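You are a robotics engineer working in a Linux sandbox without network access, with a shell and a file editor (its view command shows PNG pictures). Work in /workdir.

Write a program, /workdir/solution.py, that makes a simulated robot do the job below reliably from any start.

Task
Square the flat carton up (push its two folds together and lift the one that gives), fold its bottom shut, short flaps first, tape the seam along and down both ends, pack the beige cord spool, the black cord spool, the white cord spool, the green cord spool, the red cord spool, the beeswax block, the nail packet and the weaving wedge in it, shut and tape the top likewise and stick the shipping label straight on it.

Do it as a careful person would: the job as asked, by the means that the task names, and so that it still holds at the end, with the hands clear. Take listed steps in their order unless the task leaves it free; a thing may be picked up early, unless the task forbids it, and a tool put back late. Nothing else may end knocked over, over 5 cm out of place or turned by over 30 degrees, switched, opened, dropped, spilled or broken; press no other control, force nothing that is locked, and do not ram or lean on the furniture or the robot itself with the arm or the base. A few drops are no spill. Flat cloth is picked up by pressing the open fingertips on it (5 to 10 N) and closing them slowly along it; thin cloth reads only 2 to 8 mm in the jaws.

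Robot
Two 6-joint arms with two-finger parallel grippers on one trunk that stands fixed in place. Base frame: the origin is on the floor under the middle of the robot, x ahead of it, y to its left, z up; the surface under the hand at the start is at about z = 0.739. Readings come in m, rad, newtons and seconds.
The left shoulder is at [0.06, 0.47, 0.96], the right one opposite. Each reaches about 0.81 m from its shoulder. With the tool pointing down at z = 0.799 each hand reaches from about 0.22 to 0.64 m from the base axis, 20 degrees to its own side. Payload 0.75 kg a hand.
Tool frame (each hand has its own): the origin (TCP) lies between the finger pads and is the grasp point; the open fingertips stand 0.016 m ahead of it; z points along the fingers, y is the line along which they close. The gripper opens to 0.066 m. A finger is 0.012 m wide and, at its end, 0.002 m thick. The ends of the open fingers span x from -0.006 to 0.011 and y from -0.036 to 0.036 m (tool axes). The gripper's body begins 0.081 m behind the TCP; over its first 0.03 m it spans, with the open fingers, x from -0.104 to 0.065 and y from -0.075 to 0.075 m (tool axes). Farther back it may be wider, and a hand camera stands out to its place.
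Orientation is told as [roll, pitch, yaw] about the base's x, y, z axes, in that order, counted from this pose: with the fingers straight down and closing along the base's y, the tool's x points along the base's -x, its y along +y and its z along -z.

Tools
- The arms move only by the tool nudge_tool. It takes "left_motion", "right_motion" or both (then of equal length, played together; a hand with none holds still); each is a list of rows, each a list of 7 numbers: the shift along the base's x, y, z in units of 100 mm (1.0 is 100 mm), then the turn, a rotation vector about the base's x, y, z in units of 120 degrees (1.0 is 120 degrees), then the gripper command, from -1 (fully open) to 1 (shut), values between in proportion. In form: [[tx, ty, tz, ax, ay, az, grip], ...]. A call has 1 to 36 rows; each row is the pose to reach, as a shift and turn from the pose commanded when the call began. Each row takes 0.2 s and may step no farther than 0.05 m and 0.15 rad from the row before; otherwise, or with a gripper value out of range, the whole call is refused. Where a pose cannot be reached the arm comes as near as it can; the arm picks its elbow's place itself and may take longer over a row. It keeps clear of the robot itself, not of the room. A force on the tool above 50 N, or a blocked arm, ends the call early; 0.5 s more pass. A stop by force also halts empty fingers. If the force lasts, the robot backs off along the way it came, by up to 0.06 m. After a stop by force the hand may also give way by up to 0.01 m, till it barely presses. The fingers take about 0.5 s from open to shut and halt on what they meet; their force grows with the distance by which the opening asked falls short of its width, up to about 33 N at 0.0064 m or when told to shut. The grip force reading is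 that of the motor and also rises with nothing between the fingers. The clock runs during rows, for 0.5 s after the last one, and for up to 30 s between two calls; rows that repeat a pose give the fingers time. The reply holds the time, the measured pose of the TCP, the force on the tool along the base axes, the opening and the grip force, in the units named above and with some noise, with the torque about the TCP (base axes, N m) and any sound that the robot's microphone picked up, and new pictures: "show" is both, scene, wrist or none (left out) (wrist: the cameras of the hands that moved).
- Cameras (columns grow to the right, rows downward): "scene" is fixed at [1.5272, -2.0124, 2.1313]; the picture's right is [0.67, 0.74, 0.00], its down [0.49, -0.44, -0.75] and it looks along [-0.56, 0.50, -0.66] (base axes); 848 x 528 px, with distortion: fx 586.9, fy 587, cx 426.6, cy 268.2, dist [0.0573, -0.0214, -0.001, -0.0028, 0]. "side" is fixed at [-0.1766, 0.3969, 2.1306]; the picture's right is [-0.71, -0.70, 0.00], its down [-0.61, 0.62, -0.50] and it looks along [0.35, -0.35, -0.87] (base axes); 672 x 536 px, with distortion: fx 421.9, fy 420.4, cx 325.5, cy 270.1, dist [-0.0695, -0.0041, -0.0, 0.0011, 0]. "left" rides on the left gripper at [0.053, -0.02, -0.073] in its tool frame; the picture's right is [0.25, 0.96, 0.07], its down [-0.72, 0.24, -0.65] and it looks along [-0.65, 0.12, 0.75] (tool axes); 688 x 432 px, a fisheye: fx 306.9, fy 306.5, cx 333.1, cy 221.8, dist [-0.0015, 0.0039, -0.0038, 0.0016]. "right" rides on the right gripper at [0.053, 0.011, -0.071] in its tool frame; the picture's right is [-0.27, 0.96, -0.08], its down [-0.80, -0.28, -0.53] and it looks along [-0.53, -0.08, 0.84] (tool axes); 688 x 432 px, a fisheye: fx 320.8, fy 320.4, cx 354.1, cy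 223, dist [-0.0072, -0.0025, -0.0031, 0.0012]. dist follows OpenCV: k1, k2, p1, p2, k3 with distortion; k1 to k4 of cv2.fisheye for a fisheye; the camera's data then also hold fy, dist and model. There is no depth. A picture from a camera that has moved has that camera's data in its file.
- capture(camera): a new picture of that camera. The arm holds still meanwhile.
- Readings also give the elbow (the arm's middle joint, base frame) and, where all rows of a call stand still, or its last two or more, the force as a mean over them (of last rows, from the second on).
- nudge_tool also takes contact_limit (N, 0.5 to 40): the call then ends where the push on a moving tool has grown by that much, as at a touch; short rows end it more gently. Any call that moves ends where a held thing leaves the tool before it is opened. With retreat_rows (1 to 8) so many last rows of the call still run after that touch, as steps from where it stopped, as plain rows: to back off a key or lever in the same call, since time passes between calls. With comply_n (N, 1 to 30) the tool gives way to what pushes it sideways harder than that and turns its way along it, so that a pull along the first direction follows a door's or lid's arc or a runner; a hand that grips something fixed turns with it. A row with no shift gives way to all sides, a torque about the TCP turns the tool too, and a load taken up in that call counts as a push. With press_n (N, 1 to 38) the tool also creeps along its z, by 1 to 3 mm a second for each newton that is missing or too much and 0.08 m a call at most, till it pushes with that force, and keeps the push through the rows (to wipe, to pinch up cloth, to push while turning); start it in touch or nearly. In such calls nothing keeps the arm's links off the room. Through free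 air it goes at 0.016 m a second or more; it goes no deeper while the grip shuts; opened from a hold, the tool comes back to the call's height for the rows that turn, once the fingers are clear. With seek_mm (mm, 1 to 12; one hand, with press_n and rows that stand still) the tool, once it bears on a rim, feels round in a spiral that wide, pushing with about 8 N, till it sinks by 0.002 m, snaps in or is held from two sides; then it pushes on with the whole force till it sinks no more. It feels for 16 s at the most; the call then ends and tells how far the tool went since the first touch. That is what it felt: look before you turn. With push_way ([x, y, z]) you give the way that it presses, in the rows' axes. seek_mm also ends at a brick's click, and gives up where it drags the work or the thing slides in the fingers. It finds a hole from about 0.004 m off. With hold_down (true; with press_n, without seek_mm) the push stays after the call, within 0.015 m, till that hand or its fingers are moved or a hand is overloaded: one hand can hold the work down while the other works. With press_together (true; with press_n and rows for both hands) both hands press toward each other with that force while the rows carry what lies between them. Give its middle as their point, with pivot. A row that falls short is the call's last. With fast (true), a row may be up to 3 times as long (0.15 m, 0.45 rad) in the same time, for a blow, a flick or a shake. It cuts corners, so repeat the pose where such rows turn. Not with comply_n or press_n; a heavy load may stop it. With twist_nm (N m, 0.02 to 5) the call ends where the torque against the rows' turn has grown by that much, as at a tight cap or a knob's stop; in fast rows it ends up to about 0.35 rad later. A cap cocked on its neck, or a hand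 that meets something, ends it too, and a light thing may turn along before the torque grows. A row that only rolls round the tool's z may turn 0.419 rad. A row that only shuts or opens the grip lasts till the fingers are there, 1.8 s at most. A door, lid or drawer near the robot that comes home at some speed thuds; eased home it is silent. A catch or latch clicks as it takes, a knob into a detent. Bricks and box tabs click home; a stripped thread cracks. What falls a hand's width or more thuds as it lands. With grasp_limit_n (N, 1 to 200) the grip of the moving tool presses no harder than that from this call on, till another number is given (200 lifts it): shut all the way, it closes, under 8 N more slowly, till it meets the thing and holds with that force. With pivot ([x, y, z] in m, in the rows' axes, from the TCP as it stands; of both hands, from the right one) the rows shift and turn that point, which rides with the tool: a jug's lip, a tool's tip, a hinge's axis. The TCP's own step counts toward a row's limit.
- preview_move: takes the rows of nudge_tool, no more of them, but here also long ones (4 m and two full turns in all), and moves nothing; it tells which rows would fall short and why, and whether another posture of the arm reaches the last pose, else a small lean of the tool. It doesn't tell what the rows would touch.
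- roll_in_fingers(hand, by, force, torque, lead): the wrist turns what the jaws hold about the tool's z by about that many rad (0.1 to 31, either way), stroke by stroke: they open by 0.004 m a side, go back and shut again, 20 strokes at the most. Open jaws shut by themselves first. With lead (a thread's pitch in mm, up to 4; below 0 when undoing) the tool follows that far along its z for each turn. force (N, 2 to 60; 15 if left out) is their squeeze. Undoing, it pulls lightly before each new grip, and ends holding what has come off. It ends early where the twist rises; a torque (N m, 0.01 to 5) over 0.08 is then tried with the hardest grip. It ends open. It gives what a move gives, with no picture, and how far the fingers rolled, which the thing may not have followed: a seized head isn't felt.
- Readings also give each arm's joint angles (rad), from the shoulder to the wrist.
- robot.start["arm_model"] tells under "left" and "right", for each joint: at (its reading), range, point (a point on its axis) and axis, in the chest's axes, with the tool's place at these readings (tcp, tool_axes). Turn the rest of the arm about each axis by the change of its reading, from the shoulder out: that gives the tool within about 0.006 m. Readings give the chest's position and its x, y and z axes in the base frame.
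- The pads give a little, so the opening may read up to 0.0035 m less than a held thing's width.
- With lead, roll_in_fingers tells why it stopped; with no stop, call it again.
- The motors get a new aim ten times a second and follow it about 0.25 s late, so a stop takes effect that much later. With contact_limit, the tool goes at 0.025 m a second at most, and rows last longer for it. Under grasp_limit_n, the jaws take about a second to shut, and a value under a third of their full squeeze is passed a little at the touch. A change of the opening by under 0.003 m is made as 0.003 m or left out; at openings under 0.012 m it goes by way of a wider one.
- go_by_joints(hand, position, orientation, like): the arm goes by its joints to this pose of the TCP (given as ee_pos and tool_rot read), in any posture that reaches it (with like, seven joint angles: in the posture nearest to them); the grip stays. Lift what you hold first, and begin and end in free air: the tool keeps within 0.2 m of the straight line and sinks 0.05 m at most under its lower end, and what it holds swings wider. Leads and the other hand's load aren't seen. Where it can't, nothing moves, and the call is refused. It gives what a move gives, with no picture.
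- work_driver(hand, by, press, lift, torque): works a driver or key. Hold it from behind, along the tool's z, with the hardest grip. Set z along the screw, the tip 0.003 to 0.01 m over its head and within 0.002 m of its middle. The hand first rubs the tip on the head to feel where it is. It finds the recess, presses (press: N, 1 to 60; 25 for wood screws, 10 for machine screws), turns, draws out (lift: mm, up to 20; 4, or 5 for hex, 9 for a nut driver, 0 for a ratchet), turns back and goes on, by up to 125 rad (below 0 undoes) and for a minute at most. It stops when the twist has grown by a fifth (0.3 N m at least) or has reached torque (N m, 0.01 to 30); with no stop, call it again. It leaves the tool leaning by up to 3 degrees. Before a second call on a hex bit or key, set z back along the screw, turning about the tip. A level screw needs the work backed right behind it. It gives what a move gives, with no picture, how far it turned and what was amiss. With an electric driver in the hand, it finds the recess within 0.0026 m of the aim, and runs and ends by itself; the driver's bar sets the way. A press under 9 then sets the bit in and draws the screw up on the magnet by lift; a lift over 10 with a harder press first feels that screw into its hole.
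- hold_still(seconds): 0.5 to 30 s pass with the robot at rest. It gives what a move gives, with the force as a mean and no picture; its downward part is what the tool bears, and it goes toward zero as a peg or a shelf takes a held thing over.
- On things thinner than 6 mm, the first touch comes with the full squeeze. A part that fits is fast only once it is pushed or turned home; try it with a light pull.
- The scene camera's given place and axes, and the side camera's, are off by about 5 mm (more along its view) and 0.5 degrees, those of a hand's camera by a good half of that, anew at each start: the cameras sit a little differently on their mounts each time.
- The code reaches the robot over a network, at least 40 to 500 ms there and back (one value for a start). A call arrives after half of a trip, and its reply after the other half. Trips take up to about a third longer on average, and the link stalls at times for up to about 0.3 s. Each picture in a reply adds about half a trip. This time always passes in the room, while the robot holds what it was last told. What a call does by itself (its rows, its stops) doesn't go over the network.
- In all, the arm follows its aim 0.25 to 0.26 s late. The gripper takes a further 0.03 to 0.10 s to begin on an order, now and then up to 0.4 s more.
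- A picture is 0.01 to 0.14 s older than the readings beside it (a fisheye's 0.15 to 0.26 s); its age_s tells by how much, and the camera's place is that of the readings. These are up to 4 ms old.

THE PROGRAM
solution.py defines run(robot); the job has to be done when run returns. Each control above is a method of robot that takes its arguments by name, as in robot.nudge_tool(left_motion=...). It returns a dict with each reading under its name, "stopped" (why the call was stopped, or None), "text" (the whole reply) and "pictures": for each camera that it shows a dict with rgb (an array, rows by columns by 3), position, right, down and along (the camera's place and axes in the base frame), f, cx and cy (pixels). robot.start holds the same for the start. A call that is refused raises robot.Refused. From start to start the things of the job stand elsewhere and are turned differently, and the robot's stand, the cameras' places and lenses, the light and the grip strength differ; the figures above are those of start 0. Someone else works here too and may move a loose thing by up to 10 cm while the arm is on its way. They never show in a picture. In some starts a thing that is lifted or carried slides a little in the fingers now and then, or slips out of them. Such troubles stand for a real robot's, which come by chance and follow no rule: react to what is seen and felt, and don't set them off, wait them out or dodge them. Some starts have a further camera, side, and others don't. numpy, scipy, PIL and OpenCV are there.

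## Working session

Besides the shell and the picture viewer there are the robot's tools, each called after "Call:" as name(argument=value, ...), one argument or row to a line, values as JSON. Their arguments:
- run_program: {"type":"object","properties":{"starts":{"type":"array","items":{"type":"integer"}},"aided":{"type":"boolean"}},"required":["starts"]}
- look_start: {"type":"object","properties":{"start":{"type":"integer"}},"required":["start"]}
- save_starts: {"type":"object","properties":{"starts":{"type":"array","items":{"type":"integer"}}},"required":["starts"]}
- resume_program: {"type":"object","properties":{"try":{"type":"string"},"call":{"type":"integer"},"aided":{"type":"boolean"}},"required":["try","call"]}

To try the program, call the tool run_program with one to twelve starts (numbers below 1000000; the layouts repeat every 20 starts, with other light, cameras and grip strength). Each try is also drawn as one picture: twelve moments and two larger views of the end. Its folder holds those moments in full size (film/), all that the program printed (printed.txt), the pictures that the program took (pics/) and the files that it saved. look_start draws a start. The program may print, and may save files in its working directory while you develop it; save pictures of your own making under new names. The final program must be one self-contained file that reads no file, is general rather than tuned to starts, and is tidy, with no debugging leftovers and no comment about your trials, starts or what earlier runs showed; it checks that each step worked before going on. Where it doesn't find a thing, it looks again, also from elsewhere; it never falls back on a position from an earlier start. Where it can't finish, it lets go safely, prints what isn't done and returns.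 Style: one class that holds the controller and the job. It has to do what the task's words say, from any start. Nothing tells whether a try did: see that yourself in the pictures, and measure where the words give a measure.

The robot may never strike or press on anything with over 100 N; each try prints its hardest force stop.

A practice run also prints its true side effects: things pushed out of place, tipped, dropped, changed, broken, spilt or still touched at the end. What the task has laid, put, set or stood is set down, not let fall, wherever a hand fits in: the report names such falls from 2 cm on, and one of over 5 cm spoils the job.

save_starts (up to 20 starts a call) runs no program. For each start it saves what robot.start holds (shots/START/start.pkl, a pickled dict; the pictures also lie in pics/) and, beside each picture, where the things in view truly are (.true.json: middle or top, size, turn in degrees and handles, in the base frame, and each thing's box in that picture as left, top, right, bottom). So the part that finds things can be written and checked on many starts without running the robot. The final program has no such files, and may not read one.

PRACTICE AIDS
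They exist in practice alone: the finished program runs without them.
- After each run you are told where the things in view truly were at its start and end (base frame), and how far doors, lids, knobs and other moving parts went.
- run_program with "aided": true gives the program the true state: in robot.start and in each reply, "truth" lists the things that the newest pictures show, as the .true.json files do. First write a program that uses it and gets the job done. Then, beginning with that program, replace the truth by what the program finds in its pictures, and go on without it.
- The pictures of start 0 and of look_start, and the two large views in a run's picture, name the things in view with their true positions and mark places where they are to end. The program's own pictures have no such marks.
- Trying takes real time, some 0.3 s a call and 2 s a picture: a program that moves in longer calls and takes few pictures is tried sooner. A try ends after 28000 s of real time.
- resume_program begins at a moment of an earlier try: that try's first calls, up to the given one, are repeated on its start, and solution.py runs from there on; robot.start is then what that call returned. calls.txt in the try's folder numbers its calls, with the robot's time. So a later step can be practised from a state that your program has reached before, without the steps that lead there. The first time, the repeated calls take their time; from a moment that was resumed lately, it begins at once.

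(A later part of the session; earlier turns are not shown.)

```bash
cd /workdir && cat dev/src/10_arm.py dev/src/60_tape.py dev/base3.py dev/f6.py dev/g1.py dev/mk3.sh dev/l.sh dev/sc.sh
```

```text
class CartonPacker:
    def __init__(self, robot):
        self.robot = robot
        self.reading = robot.start
        self.set_up_arms(robot.start)

    # ------------------------------------------------------------------ kinematics

    def set_up_arms(self, start):
        model = start["arm_model"]
        self.shoulder = {h: np.array(model[h]["point"][1]) + start["chest position"] for h in HANDS}
        self.range = {h: np.array(model[h]["range"])[JOINTS] for h in HANDS}
        self.offset = {h: np.zeros(6) for h in HANDS}
        self.aim = {h: self.joints(h) for h in HANDS}
        self.sent = dict(self.aim)
        self.trim = {h: np.zeros(6) for h in HANDS}
        self.lead = {h: np.zeros(6) for h in HANDS}
        self.push = {h: 0 * Z for h in HANDS}
        self.at = {h: TIP for h in HANDS}
        self.gap = {h: OPEN for h in HANDS}
        self.load = {h: (0.0, 0 * Z) for h in HANDS}

    def joints(self, hand):
        return np.array(self.reading[hand + "_joint angles"])[JOINTS] + self.offset[hand]

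    def chain(self, hand, q):
        """TCP, tool axes, and a point on and the direction of each joint's axis."""
        mirror = -SIDE[hand]
        waist = exp_rot(mirror * q[0] * Z)
        forearm = waist @ exp_rot((q[1] + q[2]) * Y) @ exp_rot(mirror * q[3] * Z)
        R = forearm @ exp_rot(q[4] * Y) @ exp_rot(mirror * q[5] * Z)
        shoulder = self.shoulder[hand]
        elbow = shoulder + UPPER_ARM * waist @ [np.sin(q[1] + CRANK), 0, np.cos(q[1] + CRANK)]
        wrist = elbow + FOREARM * forearm[:, 2]
        axes = [mirror * Z, waist[:, 1], waist[:, 1], mirror * forearm[:, 2], forearm[:, 1], mirror * R[:, 2]]
        return wrist + HAND * R[:, 2], R, np.array([shoulder, shoulder, elbow, wrist, wrist, wrist]), np.array(axes)

    def solve(self, hand, p, R, bend):
        """Joint angles for a pose with the wrist bent the given way, or None."""
        mirror = -SIDE[hand]
        d = p - HAND * R[:, 2] - self.shoulder[hand]
        span = norm(d)
        if not 0.1 < span < UPPER_ARM + FOREARM - 0.005:
            return None
        turn = np.arctan2(d[1], d[0])
        slope = np.arccos(d[2] / span)
        upper = slope - np.arccos((UPPER_ARM ** 2 + span ** 2 - FOREARM ** 2) / (2 * UPPER_ARM * span))
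        fore = slope + np.arccos((FOREARM ** 2 + span ** 2 - UPPER_ARM ** 2) / (2 * FOREARM * span))
        W = (exp_rot(turn * Z) @ exp_rot(fore * Y)).T @ R
        q = np.array([mirror * turn, upper - CRANK, fore - upper + CRANK,
                      mirror * np.arctan2(bend * W[1, 2], bend * W[0, 2]), bend * np.arccos(min(W[2, 2], 1)),
                      mirror * np.arctan2(bend * W[2, 1], -bend * W[2, 0])])
        low, high = self.range[hand].T + self.offset[hand]
        return q if np.all((low + 0.02 < q) & (q < high - 0.02)) else None

    def pose(self, hand):
        return self.chain(hand, self.joints(hand))[:2]

    def here(self, hand, shift=0 * Z, **changes):
        """The step that the hand was last sent to, shifted."""
        p, R = self.chain(hand, self.aim[hand])[:2]
        return Step(p + R @ self.at[hand] + shift, R, self.at[hand])._replace(**changes)

    def line(self, hand, q, step, rows):
        """Joint angles along the straight way from q to a step."""
        p, R = self.chain(hand, q)[:2]
        start, turn, way = p + R @ step.at, log_rot(step.R @ R.T), [q]
        for k in np.arange(1, rows + 1) / rows:
            turned = exp_rot(k * turn) @ R
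            way.append(self.solve(hand, start + k * (step.point - start) - turned @ step.at, turned, np.sign(q[4])))
            if way[-1] is None or np.abs(way[-1] - way[-2]).max() > 0.8:
                raise Trouble(f"the {hand} arm cannot reach {np.round(step.point, 3)}")
        return way[1:]

    def rows_needed(self, hand, q, step, speed, spin):
        p, R = self.chain(hand, q)[:2]
        return int(max(norm(step.point - p - R @ step.at) / (0.2 * speed), norm(step.point - step.R @ step.at - p) / 0.035,
                       norm(log_rot(step.R @ R.T)) / (0.2 * spin)) + 1)

    def posture(self, hand, steps):
        """Joint angles for the first step from which the arm can follow all the others."""
        found = []
        for bend in (1, -1):
            way = [self.solve(hand, steps[0].point - steps[0].R @ steps[0].at, steps[0].R, bend)]
            if way[0] is None:
                continue
            try:
                for step in steps[1:]:
                    way += self.line(hand, way[-1], step, self.rows_needed(hand, way[-1], step, 0.1, 0.5))
            except Trouble:
                continue
            found.append(way[0])
        if not found:
            raise Trouble(f"the {hand} arm has no posture for the way from {np.round(steps[0].point, 3)}")
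        return min(found, key=lambda q: np.abs(q - self.aim[hand]).sum())

    # ------------------------------------------------------------------ motion

    def command(self, hand, q):
        """The pose to ask for, so that the soft joints come to q against friction, load and push."""
        p, R, points, axes = self.chain(hand, q)
        weight, centre = self.load[hand]
        torque = np.cross(axes, p + R @ self.at[hand] - points) @ self.push[hand]
        torque += np.cross(axes, p + R @ centre - points)[:, 2] * weight
        self.lead[hand] = np.clip(self.lead[hand] + 3 * (q - self.aim[hand]), -LAG, LAG)
        self.aim[hand] = q
        self.sent[hand] = np.clip(q - self.offset[hand] + self.trim[hand] + self.lead[hand] - SAG + torque / STIFFNESS,
                                  *self.range[hand].T)
        return self.chain(hand, self.sent[hand])[:2]

    def play(self, ways, **options):
        """Play rows of (joint angles, gap, push, point of push) for one hand or both."""
        for first in range(0, max(map(len, ways.values())), 36):
            motions = {}
            for hand, way in ways.items():
                p0, R0 = self.chain(hand, self.sent[hand])[:2]
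                rows = motions[hand + "_motion"] = []
                for q, self.gap[hand], self.push[hand], self.at[hand] in way[first:first + 36]:
                    p, R = self.command(hand, q)
                    rows.append([*(p - p0) * 10, *log_rot(R @ R0.T) / np.radians(120), 1 - 2 * self.gap[hand] / OPEN])
            self.reading = self.robot.nudge_tool(**motions, **options)
            if self.reading["stopped"] or "out of reach" in self.reading["text"]:
                for hand in ways:
                    self.aim[hand], self.trim[hand], self.push[hand] = self.joints(hand), np.zeros(6), 0 * Z
                    self.sent[hand] = self.aim[hand] - self.offset[hand]
                raise Trouble(self.reading["stopped"] or "a move fell short")

    def move(self, left=None, right=None, speed=0.05, spin=0.5, hold=0, **options):
        """Straight moves through steps; the hands reach steps of the same number together."""
        steps = {h: s if isinstance(s, list) else [s] for h, s in zip(HANDS, (left, right)) if s is not None}
        ways = {h: [(self.aim[h], self.gap[h], self.push[h], self.at[h])] for h in steps}
        for k in range(max(map(len, steps.values()))):
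            goals = {h: s[min(k, len(s) - 1)] for h, s in steps.items()}
            rows = max(max(self.rows_needed(h, ways[h][-1][0], s, speed, spin), int(norm(s.push - ways[h][-1][2]) / 3) + 1)
                       for h, s in goals.items())
            for hand, step in goals.items():
                q, gap, push, _ = ways[hand][-1]
                ways[hand] += [(q, gap if step.gap is None else step.gap, push + (step.push - push) * (i + 1) / rows, step.at)
                               for i, q in enumerate(self.line(hand, q, step, rows))]
        self.play({h: way[1:] + way[-1:] * hold for h, way in ways.items()}, **options)

    def hop(self, hand, q):
        """One move by the joints, after which the commanded pose is known exactly."""
        self.trim[hand], self.push[hand] = np.zeros(6), 0 * Z
        p, R = self.command(hand, q)
        self.reading = self.robot.go_by_joints(hand=hand, position=list(p), like=list(np.insert(self.sent[hand], 2, 0)),
                                               orientation=list(Rotation.from_matrix(R @ DOWN).as_euler("xyz")))

    def swing(self, hand, q, pace=1.0):
        """Move all joints evenly to q."""
        start = self.aim[hand]
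        self.trim[hand] = np.zeros(6)
        poses = [self.chain(hand, start + k * (q - start)) for k in np.linspace(0, 1, 11)]
        rows = int(10 / pace * max(max(norm(a[0] - b[0]) / 0.035, norm(log_rot(a[1] @ b[1].T)) / 0.11)
                                   for a, b in zip(poses, poses[1:])) + 1)
        self.play({hand: [(start + k / rows * (q - start), self.gap[hand], 0 * Z, self.at[hand]) for k in range(1, rows + 1)]})

    def ready(self, hand, steps, pace=1.0):
        """Swing through free air to the first of the steps."""
        self.at[hand] = steps[0].at
        if steps[0].gap is not None:
            self.gap[hand] = steps[0].gap
        self.swing(hand, self.posture(hand, steps), pace)

    def settle(self, *hands, within=0.0015):
        """Take out what friction has left between the aim and the joints."""
        for _ in range(4):
            off = [h for h in hands if norm(self.miss(h)) > within]
            if not off:
                return
            for hand in off:
                self.trim[hand] = self.trim[hand] + np.clip(self.aim[hand] - self.joints(hand), -0.03, 0.03)
            self.play({h: [(self.aim[h], self.gap[h], self.push[h], self.at[h])] * 2 for h in off})

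    def miss(self, hand):
        """How far the hand's working point is from where it was sent."""
        p, R = self.pose(hand)
        return p + R @ self.at[hand] - self.here(hand).point

    def grip(self, hand, gap, hold=3, **options):
        self.play({hand: [(self.aim[hand], gap, self.push[hand], self.at[hand])] * hold}, **options)
        return self.reading[hand + "_finger_gap"]

    # ------------------------------------------------------------------ turning the carton

    def shove_box(self, box, place, azimuth):
        """Cage two opposite corners between the open fingers and slide the carton to a place."""
        def corner(hand, box, out=0.0, up=0.0):
            sign, toward = SIDE[hand], box.azimuth - 55
            point = box.point(sign * (HALF_LONG - 0.0233), sign * (HALF_SHORT - 0.0153), up - 0.035)
            return Step(point + sign * out * heading(toward), pointing(toward + 90 + 90 * sign, 30), gap=OPEN)

        goal = np.array([*place, box.rim[2]])
        boxes = [Box(box.rim + k * (goal - box.rim), box.azimuth + k * (azimuth - box.azimuth)) for k in np.linspace(0, 1, 7)]
        ways = {h: [corner(h, box, 0.065, 0.13), corner(h, box, 0.06)] + [corner(h, b) for b in boxes]
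                + [corner(h, boxes[-1], 0.05), corner(h, boxes[-1], 0.05, 0.13)] for h in HANDS}
        for hand in HANDS:
            self.ready(hand, ways[hand])
        for part, speed in ((slice(1, 2), 0.15), (slice(2, -1), 0.05), (slice(-1, None), 0.15)):
            self.move(**{h: ways[h][part] for h in HANDS}, speed=speed)

    # ------------------------------------------------------------------ taping

    def gun_steps(self, grasp, azimuth):
        """From the gun lying on its side to the gun on its edge, its nose resting on the table."""
        R = pointing(azimuth, 90)
        nose = grasp + R @ GUN_NOSE
        return [Step(nose, rot(heading(azimuth + 90), 20 * k) @ rot(heading(azimuth), 60 * k) @ R, GUN_NOSE)
                for k in np.linspace(0, 1, 4)]

    def take_gun(self, grasp, azimuth):
        R = pointing(azimuth, 90)
        down = [Step(grasp + up * Z, R, 0 * Z, 0.05) for up in (0.18, 0.05, 0)]
        roll = self.gun_steps(grasp, azimuth)
        up = [roll[-1]._replace(point=roll[-1].point + 0.2 * Z)]
        self.ready("right", down + roll + up)
        self.move(right=down[1], speed=0.15)
        self.move(right=down[2])
        self.grip("right", 0, hold=5)
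        self.load["right"] = GUN_LOAD
        self.move(right=roll, spin=0.35)
        self.move(right=up, speed=0.1)

    def seam_hold(self, box, up, force):
        return Step(box.point(0.045, 0, BOARD + up), pointing(box.azimuth + 180, 50), gap=OPEN, push=-force * Z)

    def side_hold(self, box, up, force, across=0.062):
        return Step(box.point(0.03, across, BOARD + up), pointing(box.azimuth + 90, 45), gap=OPEN, push=-force * Z)

    def roller(self, box, along, up, lean, forward=0.0, down=0.0):
        return Step(box.point(along, 0, BOARD + up), pointing(box.azimuth - 90, 0, 180 - lean), ROLLER, 0, forward * box.s - down * Z)


import pickle, os, time, sys, copy
np.set_printoptions(precision=3,suppress=True,linewidth=200)
LOG=open('log.txt','w',buffering=1)
def log(*a): print(*a,file=LOG)
STATE={}; PICS=[]
class Link:
    def __init__(s,r,b): s.r=r; s.b=b; s.start=r.start; s.Refused=getattr(r,'Refused',Trouble)
    def __getattr__(s,name):
        def f(**k):
            b=s.b; o=getattr(s.r,name)(**k); b.n+=1
            if 'truth' in o: b.T={t['name'].replace('flat carton ',''):t for t in o['truth'] or []}
            if name=='capture':
                c=k['camera']; PICS.append((c,{k:v for k,v in b.reading.items() if k!='pictures'},o))
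            else:
                b.reading=o
                for l in o['text'].split('\n'):
                    if l and not l.startswith(('left_','right_','time','chest','left joints allow','right joints allow','stops so far')): log('   TEXT #%d:'%b.n,l)
            b.keep(); return o
        return f
class B(CartonPacker):
    def __init__(s,robot):
        s.n=0; s.dry=getattr(robot,'dry',0) is True; s.st=int(os.getcwd().split('start')[-1].split('_')[0])
        S=robot.start
        if 'arm_model' not in S:
            S['arm_model']=pickle.load(open(f'/workdir/shots/{s.st%20}/start.pkl','rb'))['arm_model']
        if 'left_joint angles' not in S: S.update({k:v for k,v in pickle.load(open(f'/workdir/shots/{s.st%20}/start.pkl','rb')).items() if k not in S})
        s.T={t['name'].replace('flat carton ',''):t for t in S.get('truth') or []}
        super().__init__(Link(robot,s))
    def calib(s):
        C=pickle.load(open('/workdir/dev/calib.pkl','rb'))[s.st]; s.offset={h:C[h][:6] for h in HANDS}; s.F=C['F']; s.table=s.F[0][2]
        s.aim={h:s.joints(h) for h in HANDS}
    def keep(s): STATE[s.n]=copy.deepcopy({k:v for k,v in s.__dict__.items() if k not in('robot','reading','dry','views')}|{'reading':{k:v for k,v in s.reading.items() if k!='pictures'}})
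    def resume(s,run,n):
        d=pickle.load(open(f'/workdir/runs/{run}/state.pkl','rb'))[n]
        if 'off' in d:
            d['offset']=d.pop('off'); d['load']={h:(d['w'][h],d['com']) for h in HANDS}; d['table']=d['F'][0][2]
        s.__dict__.update(d)
    def say(s,*hs):
        for h in hs:
            p,R=s.pose(h); log('#%d'%s.n,h[0],'t%.0f'%s.reading['time'],p+R@s.at[h],'e',(s.miss(h)*1000).round().astype(int),np.degrees(log_rot(R@s.here(h).R.T)).round(1),'F',np.round(s.reading[h+'_wrist_force']).astype(int),'gap%.0f'%(s.reading[h+'_finger_gap']*1000),'q',s.joints(h).round(1))
    def mv(s,**k): s.move(**k); s.say(*[h for h in HANDS if h in k]); s.truth()
    def cap(s,*cs):
        for c in cs:
            if not s.dry: s.robot.capture(camera=c)
    def truth(s):
        T=s.T; c=T.get('flat carton',{}); i=T.get('inside',{})
        log('   TRUTH',c.get('tilt'),i.get('top'),i.get('yaw'),' '.join('%s=%.0f'%(n[0]+n.split()[1][0].upper(),t['now']) for n,t in T.items() if 'now' in t and abs(t['now'])>.5))
        for k,t in T.items():
            if 'tape' in k and 'gun' not in k: log('   ',t)
    def gun(s):
        g=s.T.get('red tape gun')
        if g:
            p,R=s.pose('right'); log('   GUN',g['centre'],g['yaw'],g['tilt'],'in tool c',R.T@(g['centre']-p),'h',*[R.T@(np.array(h)-p) for h in g.get('handles',[])])
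def run(robot):
    b=B(robot)
    try: exp(b); log('END',b.n)
    except Exception as e:
        import traceback; log('FAIL #%d'%b.n,[(f.name,f.lineno) for f in traceback.extract_tb(e.__traceback__)][1:],repr(e)[:300])
    finally:
        if not b.dry:
            pickle.dump(STATE,open('state.pkl','wb')); pickle.dump((PICS,[]),open('log.pkl','wb'))
            for i,(c,_,o) in enumerate(PICS): cv2.imwrite('c%02d_%s.png'%(i,c),o['pictures'][c]['rgb'][...,::-1])
def tbox(b,h,dry):
    b.cap('scene')
    if b.dry: return Box(np.array([*dry[:2],b.table+h]),dry[2])
    i=b.T['inside']; b.truth(); return Box(np.array([*i['top'][:2],b.table+h]),(i['yaw']-60)%180+60)
def exp(b):
    b.resume('040_start0',46); box=tbox(b,.1869,(.347,-.023,123))
    b.move(left=b.here('left',.05*Z+.1*Y),speed=.15)
    b.shove_box(box,(.39,-.05),175); box=tbox(b,.1869,(.39,-.05,175))
    H=[b.seam_hold(box,.1,0),b.seam_hold(box,.04,2),b.seam_hold(box,0,12)]; b.ready('left',H); b.mv(left=H)
    b.take_gun(np.array([.322,-.429,b.table+.03])+.05*heading(6.5),6.5); b.say('right'); b.cap('right'); b.gun()
    g=lambda *a,**k:b.roller(box,*a,**k)
    p1=[g(-.165,.04,10),g(-.155,-.06,0)]; p2=[g(-.136,-.06,0,8)]; p3=[g(-.136,-.035,0,7,-1)]; p4=[g(-.136,-.004,5,6,-1),g(-.134,.012,10,2.5),g(-.115,.014,10,1,2),g(-.1,.012,10,1,6),g(-.05,.012,10,1,6)]
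    b.ready('right',p1+p2+p3+p4+[g(.12,.012,45),g(.136,-.06,45)],.7); b.say('right'); b.gun()
    b.mv(right=p1)
    for p in(p2,p3,p4): b.mv(right=p,speed=.025,hold=2); b.gun()
    b.cap('scene','side')
def tbox(b,h,dry):
    b.cap('scene')
    if b.dry: return Box(np.array([*dry[:2],b.table+h]),dry[2])
    i=b.T['inside']; b.truth(); return Box(np.array([*i['top'][:2],b.table+h]),(i['yaw']-60)%180+60)
cd /workdir; cat dev/src/[0-8]*.py dev/base3.py dev/$1.py > solution.py; python3 dev/dry3.py $2
# usage: l.sh [nlines] [cols] [start]
cd /workdir; rm -f /tmp/m.png; n=$(ls -d runs/*|sort|tail -1|cut -d_ -f1); D=$(ls -d ${n}_start${3:-*})
for d in $D; do echo $d; cut -c1-${W:-200} $d/log.txt | grep -v '^  cap' | uniq | tail -${1:-60}; done
python3 - ${2:-3} $D <<'P'
import sys,glob,cv2,numpy as np,pickle
I=[]
for d in sys.argv[2:]:
  for i,(c,o,r) in enumerate(pickle.load(open(d+'/log.pkl','rb'))[0]):
    p=r['pictures'][c]; im=p['rgb'][...,::-1]
    if c in('side','scene'):
        e=np.array([.4,0,.88])-p['position']; z=e@p['along']; x,y=p['cx']+p['f']*(e@p['right'])/z,p['cy']+p['f']*(e@p['down'])/z; w=p['f']*.36/z
        im=im[max(0,int(y-w*.75)):int(y+w*.75),max(0,int(x-w)):int(x+w)]
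    im=cv2.resize(im,(400,300),interpolation=cv2.INTER_CUBIC)
    cv2.putText(im,'%s %d'%(d.split('_')[-1],i),(3,13),0,.45,(0,255,255),1); I.append(im)
if not I: I=[np.zeros((8,8,3),np.uint8)]
n=min(int(sys.argv[1]),len(I))
while len(I)%n: I.append(I[0]*0)
cv2.imwrite('/tmp/m.png',np.vstack([np.hstack(I[i:i+n]) for i in range(0,len(I),n)]))
P
# zoomed scene pics of last run (start 0)
cd /workdir; R=$(ls -d runs/*|sort|tail -1); A=""; for f in $R/c*_scene.png; do A="$A $f:550,70,670,190"; done; for f in $R/c*_side.png; do [ -f $f ] && A="$A $f:220,220,360,360"; done; python3 dev/mont.py /tmp/m.png ${1:-3} ${2:-3} $A
```

```bash
cd /workdir && cat dev/old/head2.py dev/base2.py | head -260; cat dev/dry3.py
```

```text
"""Square up a flat carton, tape its bottom, pack it, tape its top and label it."""
import cv2
import numpy as np
from scipy.ndimage import map_coordinates
from scipy.optimize import least_squares
from scipy.spatial.transform import Rotation

X, Y, Z = np.eye(3)
DOWN = np.diag([-1.0, 1.0, -1.0])
HANDS = ("left", "right")
SIDE = {"left": 1, "right": -1}
JOINTS = [0, 1, 3, 4, 5, 6]
OPEN = 0.066


def unit(v):
    v = np.asarray(v, float)
    return v / np.linalg.norm(v, axis=-1, keepdims=True)


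def exp_rot(w):
    return cv2.Rodrigues(np.asarray(w, float))[0]


def log_rot(R):
    return Rotation.from_matrix(R).as_rotvec()


def rot(axis, degrees):
    return exp_rot(unit(axis) * np.radians(degrees))


def tool_axes(z, y):
    """Tool axes with the fingers along z, closing as nearly along y as they can."""
    z = unit(z)
    y = unit(y - z * np.dot(y, z))
    return np.stack([np.cross(y, z), y, z], 1)


def arm_of(model, chest):
    return dict(at=np.array(model["at"])[JOINTS], range=np.array(model["range"])[JOINTS],
                point=np.array(model["point"])[JOINTS] + chest, axis=unit(np.array(model["axis"])[JOINTS]),
                tcp=np.array(model["tcp"]) + chest,
                tool=Rotation.from_matrix(np.array(model["tool_axes"]).T).as_matrix())


def chain(arm, q):
    """TCP, tool axes, and a point on and the direction of each joint's axis."""
    R, t, points, axes = np.eye(3), np.zeros(3), np.empty((6, 3)), np.empty((6, 3))
    for i in range(6):
        points[i], axes[i] = R @ arm["point"][i] + t, R @ arm["axis"][i]
        R = R @ exp_rot(arm["axis"][i] * (q[i] - arm["at"][i]))
        t = points[i] - R @ arm["point"][i]
    return R @ arm["tcp"] + t, R @ arm["tool"], points, axes


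def jacobian(p, points, axes):
    return np.r_[np.cross(axes, p - points).T, axes.T]


def solve_ik(arm, p, R, q):
    """Joint angles near q that give the pose, or None."""
    weight = np.array([1, 1, 1, 0.2, 0.2, 0.2])
    low, high = arm["range"][:, 0] + 0.04, arm["range"][:, 1] - 0.04
    low[2] = 0.3
    for _ in range(80):
        at, turned, points, axes = chain(arm, q)
        miss = np.r_[p - at, log_rot(R @ turned.T)] * weight
        if np.abs(miss).max() < 1e-4:
            return q
        J = jacobian(at, points, axes) * weight[:, None]
        step = J.T @ np.linalg.solve(J @ J.T + 1e-5 * np.eye(6), miss)
        q = np.clip(q + step * min(1, 0.3 / np.abs(step).max()), low, high)
    return None


import pickle, os, time, sys
np.set_printoptions(precision=3,suppress=True,linewidth=200)
LOG=open('log.txt','w',buffering=1)
def log(*a): print(*a,file=LOG)
def tip(p,R,y=0,g=None,f=None):
    r=(p-R@[.003,y,.015],R)
    return r+(g,f) if f is not None else r if g is None else r+(g,)
STATE={}
class B:
    K=np.array([78,230,280,56,130,30.]); LAG=np.array([.0026,.012,.008,.004,.0055,.003]); BIAS=np.array([0,.0155,.0087,0,0,0])
    def __init__(s,robot):
        s.r=robot; s.o=robot.start; s.log=[]; s.calls=[]; s.t0=time.time(); s.n=0
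        s.st=int(os.getcwd().split('start')[-1].split('_')[0])
        S=pickle.load(open(f'/workdir/shots/{s.st%20}/start.pkl','rb'))
        s.arm={h:arm_of(S['arm_model'][h],S['chest position']) for h in HANDS}
        C=pickle.load(open('/workdir/dev/calib.pkl','rb'))[s.st]; s.off={h:C[h][:6] for h in HANDS}; s.F=C['F']
        s.aim={h:s.q(h) for h in HANDS}; s.sent={h:s.q(h)-s.off[h] for h in HANDS}; s.trim={h:np.zeros(6) for h in HANDS}
        s.push={h:np.zeros(3) for h in HANDS}; s.lead={h:np.zeros(6) for h in HANDS}
        s.at={h:np.array([0,0,.012]) for h in HANDS}; s.w={h:0 for h in HANDS}; s.com=np.array([-.06,.01,-.008])
        s.gap={h:0 if s.o[h+'_finger_force']>3 else s.o[h+'_finger_gap'] for h in HANDS}
    def q(s,h): return np.array(s.o[h+'_joint angles'])[JOINTS]+s.off[h]
    def pose(s,h): return chain(s.arm[h],s.q(h))[:2]
    def goal(s,h): return chain(s.arm[h],s.aim[h])[:2]
    def move(s,step=0.025,turn=.1,hold=0,**kw):
        goals={h:kw.pop(h) for h in HANDS if h in kw}
        goals={h:(g if isinstance(g,list) else [g]) for h,g in goals.items()}
        path={h:[] for h in goals}; last={h:s.goal(h) for h in goals}; q=dict(s.aim)
        for k in range(max(map(len,goals.values()))):
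            n=1
            for h,g in goals.items():
                p0,R0=last[h]; g=g[min(k,len(g)-1)]
                n=max(n,int(np.ceil(np.linalg.norm(g[0]-p0)/step)),int(np.ceil(np.linalg.norm(log_rot(g[1]@R0.T))/turn)),int(np.ceil(np.linalg.norm(g[3]-s.push[h])/4)) if len(g)>3 else 0)
            for h,g in goals.items():
                p0,R0=last[h]; g=g[min(k,len(g)-1)]
                if len(g)>2 and g[2] is not None: s.gap[h]=g[2]
                f0=s.push[h]
                if len(g)>3: s.push[h]=np.array(g[3],float)
                w=log_rot(g[1]@R0.T)
                for i in range(1,n+1):
                    qq=solve_ik(s.arm[h],p0+(g[0]-p0)*i/n,exp_rot(w*i/n)@R0,q[h])
                    if qq is None: raise RuntimeError(f'no ik {h} wp{k} {i}/{n} {g[0]} {q[h]}')
                    q[h]=qq; path[h].append((qq,s.gap[h],f0+(s.push[h]-f0)*i/n))
                last[h]=(np.array(g[0],float),g[1])
        for h in path: path[h]+=[path[h][-1]]*hold
        return s.play(path,**kw)
    def play(s,path,quiet=False,**kw):
        N=len(next(iter(path.values())))
        for a in range(0,N,36):
            args={}
            for h in path:
                p0,R0=chain(s.arm[h],s.sent[h])[:2]; rows=[]; qs=[s.sent[h]]
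                for q,g,*f in path[h][a:a+36]:
                    p,R,P,A=chain(s.arm[h],q); ff=(jacobian(p+R@s.at[h],P,A)[:3].T@(f[0] if f else s.push[h])+jacobian(p+R@s.com,P,A)[2]*s.w[h])/s.K
                    s.lead[h]=np.clip(s.lead[h]+3*(q-s.aim[h]),-s.LAG,s.LAG); s.aim[h]=q; s.sent[h]=q-s.off[h]+s.trim[h]+s.lead[h]-s.BIAS+ff; p,R=chain(s.arm[h],s.sent[h])[:2]; qs.append(s.sent[h])
                    rows.append([*(p-p0)*10,*log_rot(R@R0.T)/np.radians(120),float(np.clip(1-2*g/OPEN,-1,1))])
                args[h+'_motion']=rows; s.calls.append([h,np.array(qs),s.q(h)-s.off[h]])
            s.o=s.r.nudge_tool(**args,**kw); s.n+=1
            for i,h in enumerate(path):
                s.calls[i-len(path)]+=[s.q(h)-s.off[h],np.r_[s.o[h+'_wrist_force'],s.o[h+'_ft_torque']]]
                if not quiet: s.say(h)
            s.extra()
            if s.o['stopped']:
                for h in path: s.aim[h]=s.q(h); s.sent[h]=s.q(h)-s.off[h]; s.trim[h]=np.zeros(6)
                break
        return s.o
    def settle(s,*hs,tol=.0015,n=5):
        for i in range(n):
            bad=[h for h in hs if np.linalg.norm(s.pose(h)[0]-s.goal(h)[0])>tol]
            if not bad: break
            for h in bad: s.trim[h]=s.trim[h]+np.clip(s.aim[h]-s.q(h),-.04,.04)
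            s.play({h:[(s.aim[h],s.gap[h])]*2 for h in bad},quiet=True)
        for h in hs: s.say(h)
    def resume(s,run,n): s.__dict__.update(pickle.load(open(f'/workdir/runs/{run}/state.pkl','rb'))[n])
    def keep(s):
        import copy; STATE[s.n]=copy.deepcopy({k:v for k,v in s.__dict__.items() if k not in('r','o','log','calls','cap','mark')})
    def follow(s,h,q,path):
        p0,R0=path[0][:2]; Q=[q]
        for g in path[1:]:
            w=log_rot(g[1]@R0.T); n=int(max(np.linalg.norm(g[0]-p0)/.03,np.linalg.norm(w)/.1))+1
            for i in range(1,n+1):
                q=solve_ik(s.arm[h],p0+(g[0]-p0)*i/n,exp_rot(w*i/n)@R0,q)
                if q is None: return None
                Q.append(q)
            p0,R0=g[:2]
        return np.array(Q)
    def ready(s,h,path):
        best=[]
        for q4 in(0,1.5,-1.5,2.8,-2.8):
            for q5 in(1,-1):
                for q6 in(-2,0,2):
                    q=solve_ik(s.arm[h],path[0][0],path[0][1],np.array([.5,.4,1.6,q4,q5,q6]))
                    if q is None or any(np.abs(q-x[1]).max()<.1 for x in best): continue
                    Q=s.follow(h,q,path)
                    best.append((1e9 if Q is None else np.abs(q-s.aim[h]).sum()+1/np.abs(Q[:,4]).min(),q,Q))
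        c,q,Q=min(best,key=lambda x:x[0]); assert Q is not None,'no posture '+h
        log('ready',h,Q.min(0).round(1),Q.max(0).round(1)); s.jump(h,*path[0][:2],like=q)
    def extra(s):
        s.keep()
        for l in s.o['text'].split('\n'):
            if not l.startswith(('left_','right_','time','chest','left joints allow','right joints allow','stops so far')): log('   TEXT:',l)
    def say(s,h):
        p,R=s.pose(h); a,b=s.goal(h)
        log('#%d'%s.n,h[0],'t%.0f'%s.o['time'],p,'e',((p-a)*1000).round().astype(int),np.degrees(log_rot(R@b.T)).round(1),'F',np.round(s.o[h+'_wrist_force']).astype(int),'gap%.0f'%(s.o[h+'_finger_gap']*1000),'q',s.q(h).round(1))
    def ik(s,h,p,R,like=None):
        sol=[]
        for q4 in(0,1.5,-1.5,2.8,-2.8):
            for q5 in(1,-1):
                for q6 in(-2,0,2):
                    q=solve_ik(s.arm[h],p,R,np.array([.5,.4,1.6,q4,q5,q6]))
                    if q is not None: sol.append(q)
        like=np.array([0,0,0,0,1.,0]) if like is None else like
        return min(sol,key=lambda q:((q-like)**2).sum())
    def jump(s,h,p,R,like=None):
        q=s.ik(h,np.array(p,float),R,like); s.aim[h]=q; s.trim[h]=np.zeros(6); s.sent[h]=q-s.off[h]-s.BIAS; p,R=chain(s.arm[h],s.sent[h])[:2]
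        s.o=s.r.go_by_joints(hand=h,position=list(p),orientation=list(Rotation.from_matrix(R@DOWN).as_euler('xyz')),like=list(np.insert(s.sent[h],2,0))); s.n+=1
        s.say(h); s.extra()
    def grip(s,h,g,hold=3,**kw): return s.move(**{h:(*s.goal(h),g)},hold=hold,**kw)
    def shift(s,h,d,**kw): p,R=s.goal(h); return s.move(**{h:(p+d,R)},**kw)
    def wait(s,t): s.o=s.r.hold_still(seconds=t); s.n+=1; s.extra()
    def cap(s,c,name=None):
        o=s.r.capture(camera=c); s.n+=1
        s.log.append((c,{k:v for k,v in s.o.items() if k!='pictures'},o))
        cv2.imwrite('c%02d_%s.png'%(len(s.log)-1,c),o['pictures'][c]['rgb'][...,::-1]); log('  cap',len(s.log)-1,c)
        s.keep()
        if 'truth' in o: s.truth(o); s.o['truth']=o['truth']
        return o
    def truth(s,o=None,show=True):
        o=o or s.o
        T={t['name'].replace('flat carton ',''):t for t in o.get('truth') or []}
        if show:
            c=T.get('flat carton',{}); i=T.get('inside',{})
            log('   TRUTH',c.get('centre'),c.get('yaw'),c.get('tilt'),i.get('top'),i.get('yaw'),' '.join('%s=%.0f'%(n[0]+n.split()[1][0].upper(),t['now']) for n,t in T.items() if 'now' in t and abs(t['now'])>.5))
        return T
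    def mark(s,name):
        pickle.dump({k:v for k,v in s.__dict__.items() if k not in('r','o','log','calls')},open(f'/workdir/dev/mark_{name}.pkl','wb')); log('MARK',name,s.n)
    def load(s,name): s.__dict__.update(pickle.load(open(f'/workdir/dev/mark_{name}.pkl','rb')))
    def save(s): pickle.dump(STATE,open('state.pkl','wb')); pickle.dump((s.log,s.calls),open('log.pkl','wb'))
def run(robot):
    b=B(robot)
    try: exp(b)
    except Exception as e:
        import traceback; log(traceback.format_exc()[-700:])
    finally: b.save()
def gun(b):
    T=b.truth(show=False); g=T.get('red tape gun')
    if g:
        p,R=b.pose('right'); log('   GUN',g['centre'],g['yaw'],g['tilt'],'in tool c',R.T@(g['centre']-p),'h',[R.T@(np.array(h)-p) for h in g.get('handles',[])])
    for k,t in T.items():
        if 'tape' in k and 'gun' not in k: log('   ',t)
ROL=np.array([-.191,-.0375,-.011])
def gpose(P,lead,lean,f=(0,0,0)):
    R=rot(np.cross(Z,lead),lean)@tool_axes(np.cross(lead,Z),-lead)
    return (np.array(P)-R@ROL,R,0,f)
def boxpose(b):
    T=b.truth(show=False); c=np.array(T['flat carton']['centre']); i=np.array(T['inside']['top'])
    w=unit(np.array([t['axis'] for n,t in T.items() if n.endswith('wall')][0])); w*=np.sign(w@(i-c))
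    return c,w,unit(i-c-w*(w@(i-c)))
import sys,os,pickle
st=sys.argv[1] if len(sys.argv)>1 else '0'
os.makedirs(f'/tmp/dry_start{st}',exist_ok=True); os.chdir(f'/tmp/dry_start{st}')
G={}; exec(compile(open('/workdir/solution.py').read(),'solution.py','exec'),G); np=G['np']; BB=[]
class R:
    dry=True; start=pickle.load(open(f'/workdir/shots/{st}/start.pkl','rb'))
    def o(s,**k):
        b=BB[0]; o=dict(s.start); o['text']=''; o['stopped']=None; o.pop('truth',0)
        for h in('left','right'):
            o[h+'_joint angles']=np.insert(b.aim[h]-b.offset[h],2,0)
            if h+'_motion' in k:
                r=np.r_[np.zeros((1,7)),k[h+'_motion']]; Rs=[G['exp_rot'](x[3:6]*np.radians(120)) for x in r]
                assert np.linalg.norm(np.diff(r[:,:3],axis=0),axis=1).max()<.5 and max(np.linalg.norm(G['log_rot'](a@c.T)) for a,c in zip(Rs,Rs[1:]))<.15,'row too long'
        return o
    nudge_tool=go_by_joints=hold_still=o
e=G['exp']
def exp(b): BB.append(b); e(b)
G['exp']=exp; G['run'](R()); print('dry',open('log.txt').read().split('\n')[-2])
```

```bash
cd /workdir && for f in e12 e18 e20 e22 e23; do echo "### $f"; cat dev/$f.py; done
```

```text
### e12
def exp(b):
    c,u,v=b.F; A0=c+.12*v; zt=c[2]; dry=hasattr(b,'dry')
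    cam='side' if 'side' in b.r.start['pictures'] else 'scene'
    y0=np.degrees(np.arctan2(-v[0],v[1])); A1=np.array([.40,.10,zt])
    def side(h,tilt,yaw=0): return rot(Z,yaw)@rot(X,-SIDE[h]*tilt)@DOWN
    def at(a,F,drag=1):
        k=np.interp(a,[14,60],[0,1]); yaw=y0*(1-drag*.6)*(1-k); v=rot(Z,yaw)@Y; A=A0+drag*(min(A0[0],.43)-A0[0])*X; A=A+(A1-A)*k+.085*Y*k*np.interp(a,[60,90],[1,0])
        tl=np.interp(a,[60,90],[26,41]); tr=np.interp(a,[30,90],[30,18])
        a=np.radians(a); P=A-.242*v+.0027*Z+.17*(-v*np.cos(a)+Z*np.sin(a)); e=unit(A-P)
        return tip(A+.003*Z+.002*v,side('left',tl,yaw),f=-F*e),tip(P,side('right',tr,yaw),f=F*e)
    L,Rr=at(2,0,0)
    b.jump('left',L[0]+.02*v+.06*Z,L[1]); b.jump('right',Rr[0]-.02*v+.06*Z,Rr[1])
    b.move(left=(L[0]+.008*v+.001*Z,L[1],0),right=(Rr[0]-.008*v,Rr[1],0),step=.01,quiet=True)
    def chk():
        b.truth(); assert not b.o['stopped']
    def go(W,**k):
        b.move(left=[w[0] for w in W],right=[w[1] for w in W],**{'step':.005,'quiet':True,**k}); chk()
    def arc(L,**k): go([at(*x) for x in L],**k)
    arc([(2,0,0),(2,5,0),(2,9,0),(2,9)],hold=1); arc([(2,22)],hold=1)
    arc([(6,22),(10,20),(14,15),(20,12),(30,7)])
    if not dry: assert b.truth()['left wall']['now']>15
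    arc([(40,4),(50,3),(60,2),(70,2),(80,1),(90,1)],step=.008)
    C=A1-.242*Y+.1727*Z
    def over(a):
        k=np.radians(a-90); A=A1+.003*Z+.242*((np.cos(k)-1)*Y+np.sin(k)*Z); e=unit(A-C)
        return tip(A+.002*Y,side('left',np.interp(a,[90,120],[42,60])),f=-e),tip(C,side('right',np.interp(a,[90,130],[18,45])),f=e)
    go([over(a) for a in(100,110,120,130,137)],step=.008); b.wait(20)
    go([over(a) for a in range(130,89,-10)],step=.008)
    def rt(tilt,g,d=0,f=(0,0,0),yaw=0): return tip(C+d,side('right',tilt,yaw),y=g/2,g=g,f=f)
    k=dict(step=.008,quiet=True)
    b.move(right=[rt(15,g) for g in(0,.015,.03,.045,.066)]+[rt(t,.066) for t in(30,45,60)]+[rt(75,.066,.004*Z),rt(96,.066,.004*Z-.012*Y),rt(90,.066,-.015*Z-.01*Y),rt(86,0,-.05*Z-.01*Y)],**k); chk()
    b.move(left=[tip(A1+.02*Y+.006*Z,side('left',42),f=0*Z),tip(A1+.03*Y+.12*Z,side('left',45)),tip(A1+.015*Y+.123*Z,side('left',90))],step=.015,quiet=True); b.grip('left',.066,quiet=True); chk()
    def hold(M,roll,yaw,F,gap=0):
        Rb=rot(Z,yaw)@rot(Y,roll); s,t=Rb@Y,Rb@Z; M=np.array(M)+zt*Z+.035*t
        return tip(M+(.1237+gap)*s,Rb@side('left',90,10),f=-F*s),tip(M-(.1237+gap)*s,side('right',86,yaw*.8),f=F*s)
    go([hold([.40,-.02,.088],0,0,7)],hold=2); b.cap(cam)
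    go([hold([.40,-.02,.12],5,0,7),hold([.40,-.02,.17],30,5,7),hold([.39,-.02,.18],60,20,7),hold([.38,-.02,.15],90,28,7)],step=.01,turn=.07,quiet=False); b.cap(cam)
    go([hold([.38,-.02,.135],90,28,7)],quiet=False)
    go([hold([.38,-.02,.135],90,28,0,.02)]); b.cap(cam); b.mark('up%d'%b.st)
### e18
def flaps(b,O,yaw,H):
    dry=hasattr(b,'dry'); s=rot(Z,yaw)@Y; n=np.cross(s,Z); M=O+H*Z
    def chk(): b.truth(); assert not b.o['stopped']
    def mv(**k): b.move(**{'step':.008,'quiet':True,**k}); chk()
    def on(d,half,a,r,up=0,out=0):
        a=np.radians(a); return M+up*Z+d*(half+out-r*np.sin(a)+.004*np.cos(a))+Z*(r*np.cos(a)+.004*np.sin(a))
    RL=rot(s,8)@rot(n,-20)@tool_axes(-Z,-s)
    def L(P): return tip(P,RL,y=-.034,g=.066)
    RS=rot(n,33)@tool_axes(-Z,s)
    def Rr(a,out=0): return tip(on(-s,.12,a,np.interp(a,[30,90],[.06,.052]),out=out),RS,y=.034,g=.066)
    def RN(p): return rot(s,-90+p)@tool_axes(-Z,s)
    def near(a,out=0,f=0): return tip(on(-n,.085,a,np.interp(a,[0,90],[.07,.06]),.0045,out+.002)-.0*s,RN(np.interp(a,[40,90],[15,40])),f=-f*Z)
    LF=rot(s,10)@rot(n,-40)@tool_axes(-Z,n)
    def far(a,out=0,f=0): return tip(on(n,.085,a,np.interp(a,[30,90],[.065,.05]),.0045,out)+.02*s,LF,y=.034,f=-f*Z)
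    l1=[L(on(s,.12,0,.14,out=.04)),L(on(s,.12,0,.07,out=.02))]; l2=[L(on(s,.12,a,.07)) for a in range(0,101,10)]; l3=[L(M+.016*s-.02*Z+.005*n),L(M+.016*s-.03*Z+.005*n)]
    l4=[L(M+.02*s+.03*Z+.012*n),L(M+.05*s+.12*Z+.02*n)]; l5=[(far(0,.02)[0]+.06*Z,LF),far(0,.02)]; l6=[far(a) for a in range(0,91,10)]
    r1=[Rr(0,.09),Rr(0,.02)]; r2=[Rr(a) for a in range(0,101,10)]; r3=[tip(M-.10*s+.03*Z,RS,y=.034),tip(M-.17*s+.06*Z,RS),tip(M-.15*s-.14*n+.06*Z,RN(15)),near(0,.03)]
    r4=[near(a) for a in(0,10,20,30,42)]; r5=[near(50),near(70)]; r6=[near(80),near(90),near(90,f=5)]
    b.ready('left',l1+l2+l3+l4+l5+l6); b.ready('right',r1+r2+r3+r4+r5+r6)
    mv(left=l1,right=r1,step=.02); mv(left=l2,right=r2); mv(left=l3,quiet=False); b.cap('side'); b.cap('left')
    mv(right=r3,step=.025); mv(right=r4,quiet=False); b.cap('side')
    mv(left=l4,right=r5,step=.012); mv(right=r6); b.cap('side')
    mv(left=l5,step=.02); mv(left=l6+[far(90,f=4)],quiet=False); b.cap('side')
    mv(right=[near(90),(near(90)[0]+.08*Z-.08*n,RN(40))],step=.02); b.cap('side'); b.cap('right')
def exp(b):
    b.resume('034_start0',21)
    flaps(b,np.array([.380,-.015,b.F[0][2]]),27,.1824)
### e20
def flaps(b,O,yaw,H):
    dry=hasattr(b,'dry'); s=rot(Z,yaw)@Y; n=np.cross(s,Z); M=O+H*Z
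    def chk(): b.truth(); assert not b.o['stopped'] and 'reach' not in b.o['text']
    def mv(**k): b.move(**{'step':.008,'quiet':True,**k}); chk()
    def on(d,half,a,r,up=0,out=0):
        a=np.radians(a); return M+up*Z+d*(half+out-r*np.sin(a)+.004*np.cos(a))+Z*(r*np.cos(a)+.004*np.sin(a))
    RL=rot(s,8)@rot(n,-20)@tool_axes(-Z,-s)
    def L(P): return tip(P,RL,y=-.034,g=.066)
    def near(a,up=0,f=0,back=0):
        R=rot(Z,35)@rot(s,-90+np.interp(a,[0,45,90],[8,20,32]))@tool_axes(-Z,s)
        return on(-n,.085,a,.086,.0045+up)-.075*s-R@[.0125,0,-.007+back],R,0,-f*Z
    LF=rot(s,10)@rot(n,-40)@tool_axes(-Z,n)
    def far(a,out=0,f=0,up=0): return tip(on(n,.085,a,np.interp(a,[0,50],[.062,.052]),.0045+up,out),LF,y=.034,g=.066,f=-f*Z)
    l4=[L(M+.024*s+.0*Z+.008*n),L(M+.032*s+.06*Z+.012*n),L(M+.07*s+.13*Z+.03*n)]
    l5=[far(0,.02,up=.07),far(0,.02)]; l6=[far(a) for a in range(0,51,10)]; l7=[far(a,f=(a-50)/5) for a in range(50,91,10)]
    r4=[near(0,.04),near(0,.008),near(0,f=3)]+[near(a,f=4) for a in(10,20,30,42)]; r5=[near(a,f=4) for a in(50,60,70,80,86)]+[near(86,f=8)]; r6=[near(80),near(65),near(55),near(55,.01,back=.04),near(55,.06,back=.08)]
    b.ready('right',r4+r5+r6)
    mv(right=r4[:3],step=.005,quiet=False); mv(right=r4[3:5],step=.005); mv(right=r4[5:],step=.005,quiet=False); b.cap('side')
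    mv(left=l4,step=.012); mv(right=r5,quiet=False); b.cap('side')
    mv(left=l5,step=.02); mv(left=l6,quiet=False); b.cap('side')
    mv(right=r6); mv(left=l7,quiet=False); b.cap('side'); b.cap('left')
def exp(b):
    b.resume('037_start0',29)
    flaps(b,np.array([.378,-.012,b.F[0][2]]),27,.1824)
### e22
def flaps(b,O,yaw,H):
    dry=hasattr(b,'dry'); s=rot(Z,yaw)@Y; n=np.cross(s,Z); M=O+H*Z
    def chk(): b.truth(); assert not b.o['stopped'] and 'reach' not in b.o['text']
    def mv(**k): b.move(**{'step':.008,'quiet':True,**k}); chk()
    def on(d,half,a,r,up=0,out=0):
        a=np.radians(a); return M+up*Z+d*(half+out-r*np.sin(a)+.004*np.cos(a))+Z*(r*np.cos(a)+.004*np.sin(a))
    RL=rot(s,8)@rot(n,-20)@tool_axes(-Z,-s)
    def L(P): return tip(P,RL,y=-.034,g=.066)
    def near(a,up=0,f=0,back=0):
        R=rot(Z,35)@rot(s,-90+np.interp(a,[0,45,90],[8,20,32]))@tool_axes(-Z,s)
        return on(-n,.085,a,.086,.0045+up)-.075*s-R@[.0125,0,-.007+back],R,0,-f*Z
    def far(a,up=0,f=0):
        R=rot(Z,60)@rot(n,-90+np.interp(a,[0,45,90],[28,24,32]))@tool_axes(-Z,n)
        return on(n,.085,a,.086,.0045+up)+.035*s-R@[.0135,0,-.01],R,0,-f*Z-.3*f*n*(a<45)
    LF=rot(n,-35)@tool_axes(-Z,n)
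    def both(z,f=0): return tip(M+.03*s+(z+.008)*Z,LF,g=.066,f=-f*Z)
    l4=[L(M+.024*s+.0*Z+.008*n),L(M+.032*s+.06*Z+.012*n),L(M+.07*s+.13*Z+.03*n)]
    l5=[far(0,.03),far(0,.008)]; l6=[far(0,f=3)]+[far(a,f=4) for a in range(10,51,10)]; l7=[far(a,f=5) for a in(60,70,80,88)]
    r4=[near(0,.04),near(0,.008),near(0,f=3)]+[near(a,f=4) for a in(10,20,30,42)]; r5=[near(a,f=4) for a in(50,60,70,80,86)]+[near(86,f=8)]; r6=[near(80),near(65),near(55),near(55,.01,back=.04),near(55,.06,back=.08)]
    mv(left=l5,step=.02); mv(left=l6,quiet=False); b.cap('side')
    mv(right=r6); mv(left=l7,quiet=False); b.cap('side'); mv(left=[far(88,.02),far(88,.08)]); mv(left=both(.09),step=.02); b.cap('left'); mv(left=[both(.04,2),both(0,8)],quiet=False); b.cap('side'); b.cap('left')
def exp(b):
    b.resume('038_start0',37)
    flaps(b,np.array([.375,-.009,b.F[0][2]]),28,.1824)
### e23
def frame(b):
    T=b.truth(show=False)
    if hasattr(b,'dry'): return np.array([.37,.02,.929]),rot(Z,33)@Y,rot(Z,33)@X
    i=T['inside']; s=rot(Z,i['yaw']+180)@X; return np.array([*i['top'][:2],b.F[0][2]+.1905]),s,np.cross(s,Z)
def exp(b):
    b.resume('040_start0',46); M,s,n=frame(b); zt=b.F[0][2]
    def chk(): b.truth(); assert not b.o['stopped'] and 'reach' not in b.o['text']
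    def mv(**k): b.move(**{'step':.008,'quiet':True,**k}); chk()
    LF=rot(n,-40)@tool_axes(-Z,n)
    def both(z,f=0): return tip(M+.04*s+z*Z,LF,g=.066,f=-f*Z)
    mv(left=both(.08)); mv(left=[both(.04,2),both(0,10)],quiet=False)
    M[:2]=[.375,.025]; mv(left=both(0,10),quiet=False)
    a=rot(Z,6.5)@X; bb=np.cross(Z,a); H=np.array([.322,-.429,zt])
    R=tool_axes(-Z,bb); P=H+.04*a+.018*Z
    b.jump('right',P+.2*Z,R); b.move(right=(P+.05*Z,R,.045)); b.move(right=(P,R),step=.01); b.settle('right')
    b.grip('right',0,hold=4); b.w['right']=4.5
    b.shift('right',.02*Z,step=.004); b.shift('right',.3*Z,step=.02); gun(b)
    M,s,n=frame(b); b.at['right']=ROL
    def g(ds,dz,f=0*Z,lean=10): return gpose(M+ds*s+dz*Z,s,lean,f)
    p1=[g(-.15,.06),g(-.15,-.04)]; p2=[g(-.136,-.04,3*s)]; p3=[g(-.136,0,3*s)]+[g(-.124-.012*np.cos(k),.012*np.sin(k),3*np.cos(k)*s-6*np.sin(k)*Z) for k in(.5,1,1.57)]; p4=[g(-.03,.012,-6*Z)]
    b.ready('right',p1+p2+p3+p4+[g(.124,.012)])
    mv(right=p1); b.cap('side')
    for p in(p2,p3,p4): mv(right=p,step=.005,quiet=False,hold=2); gun(b); b.cap('right')
    b.cap('side'); gun(b); b.cap('scene')
```

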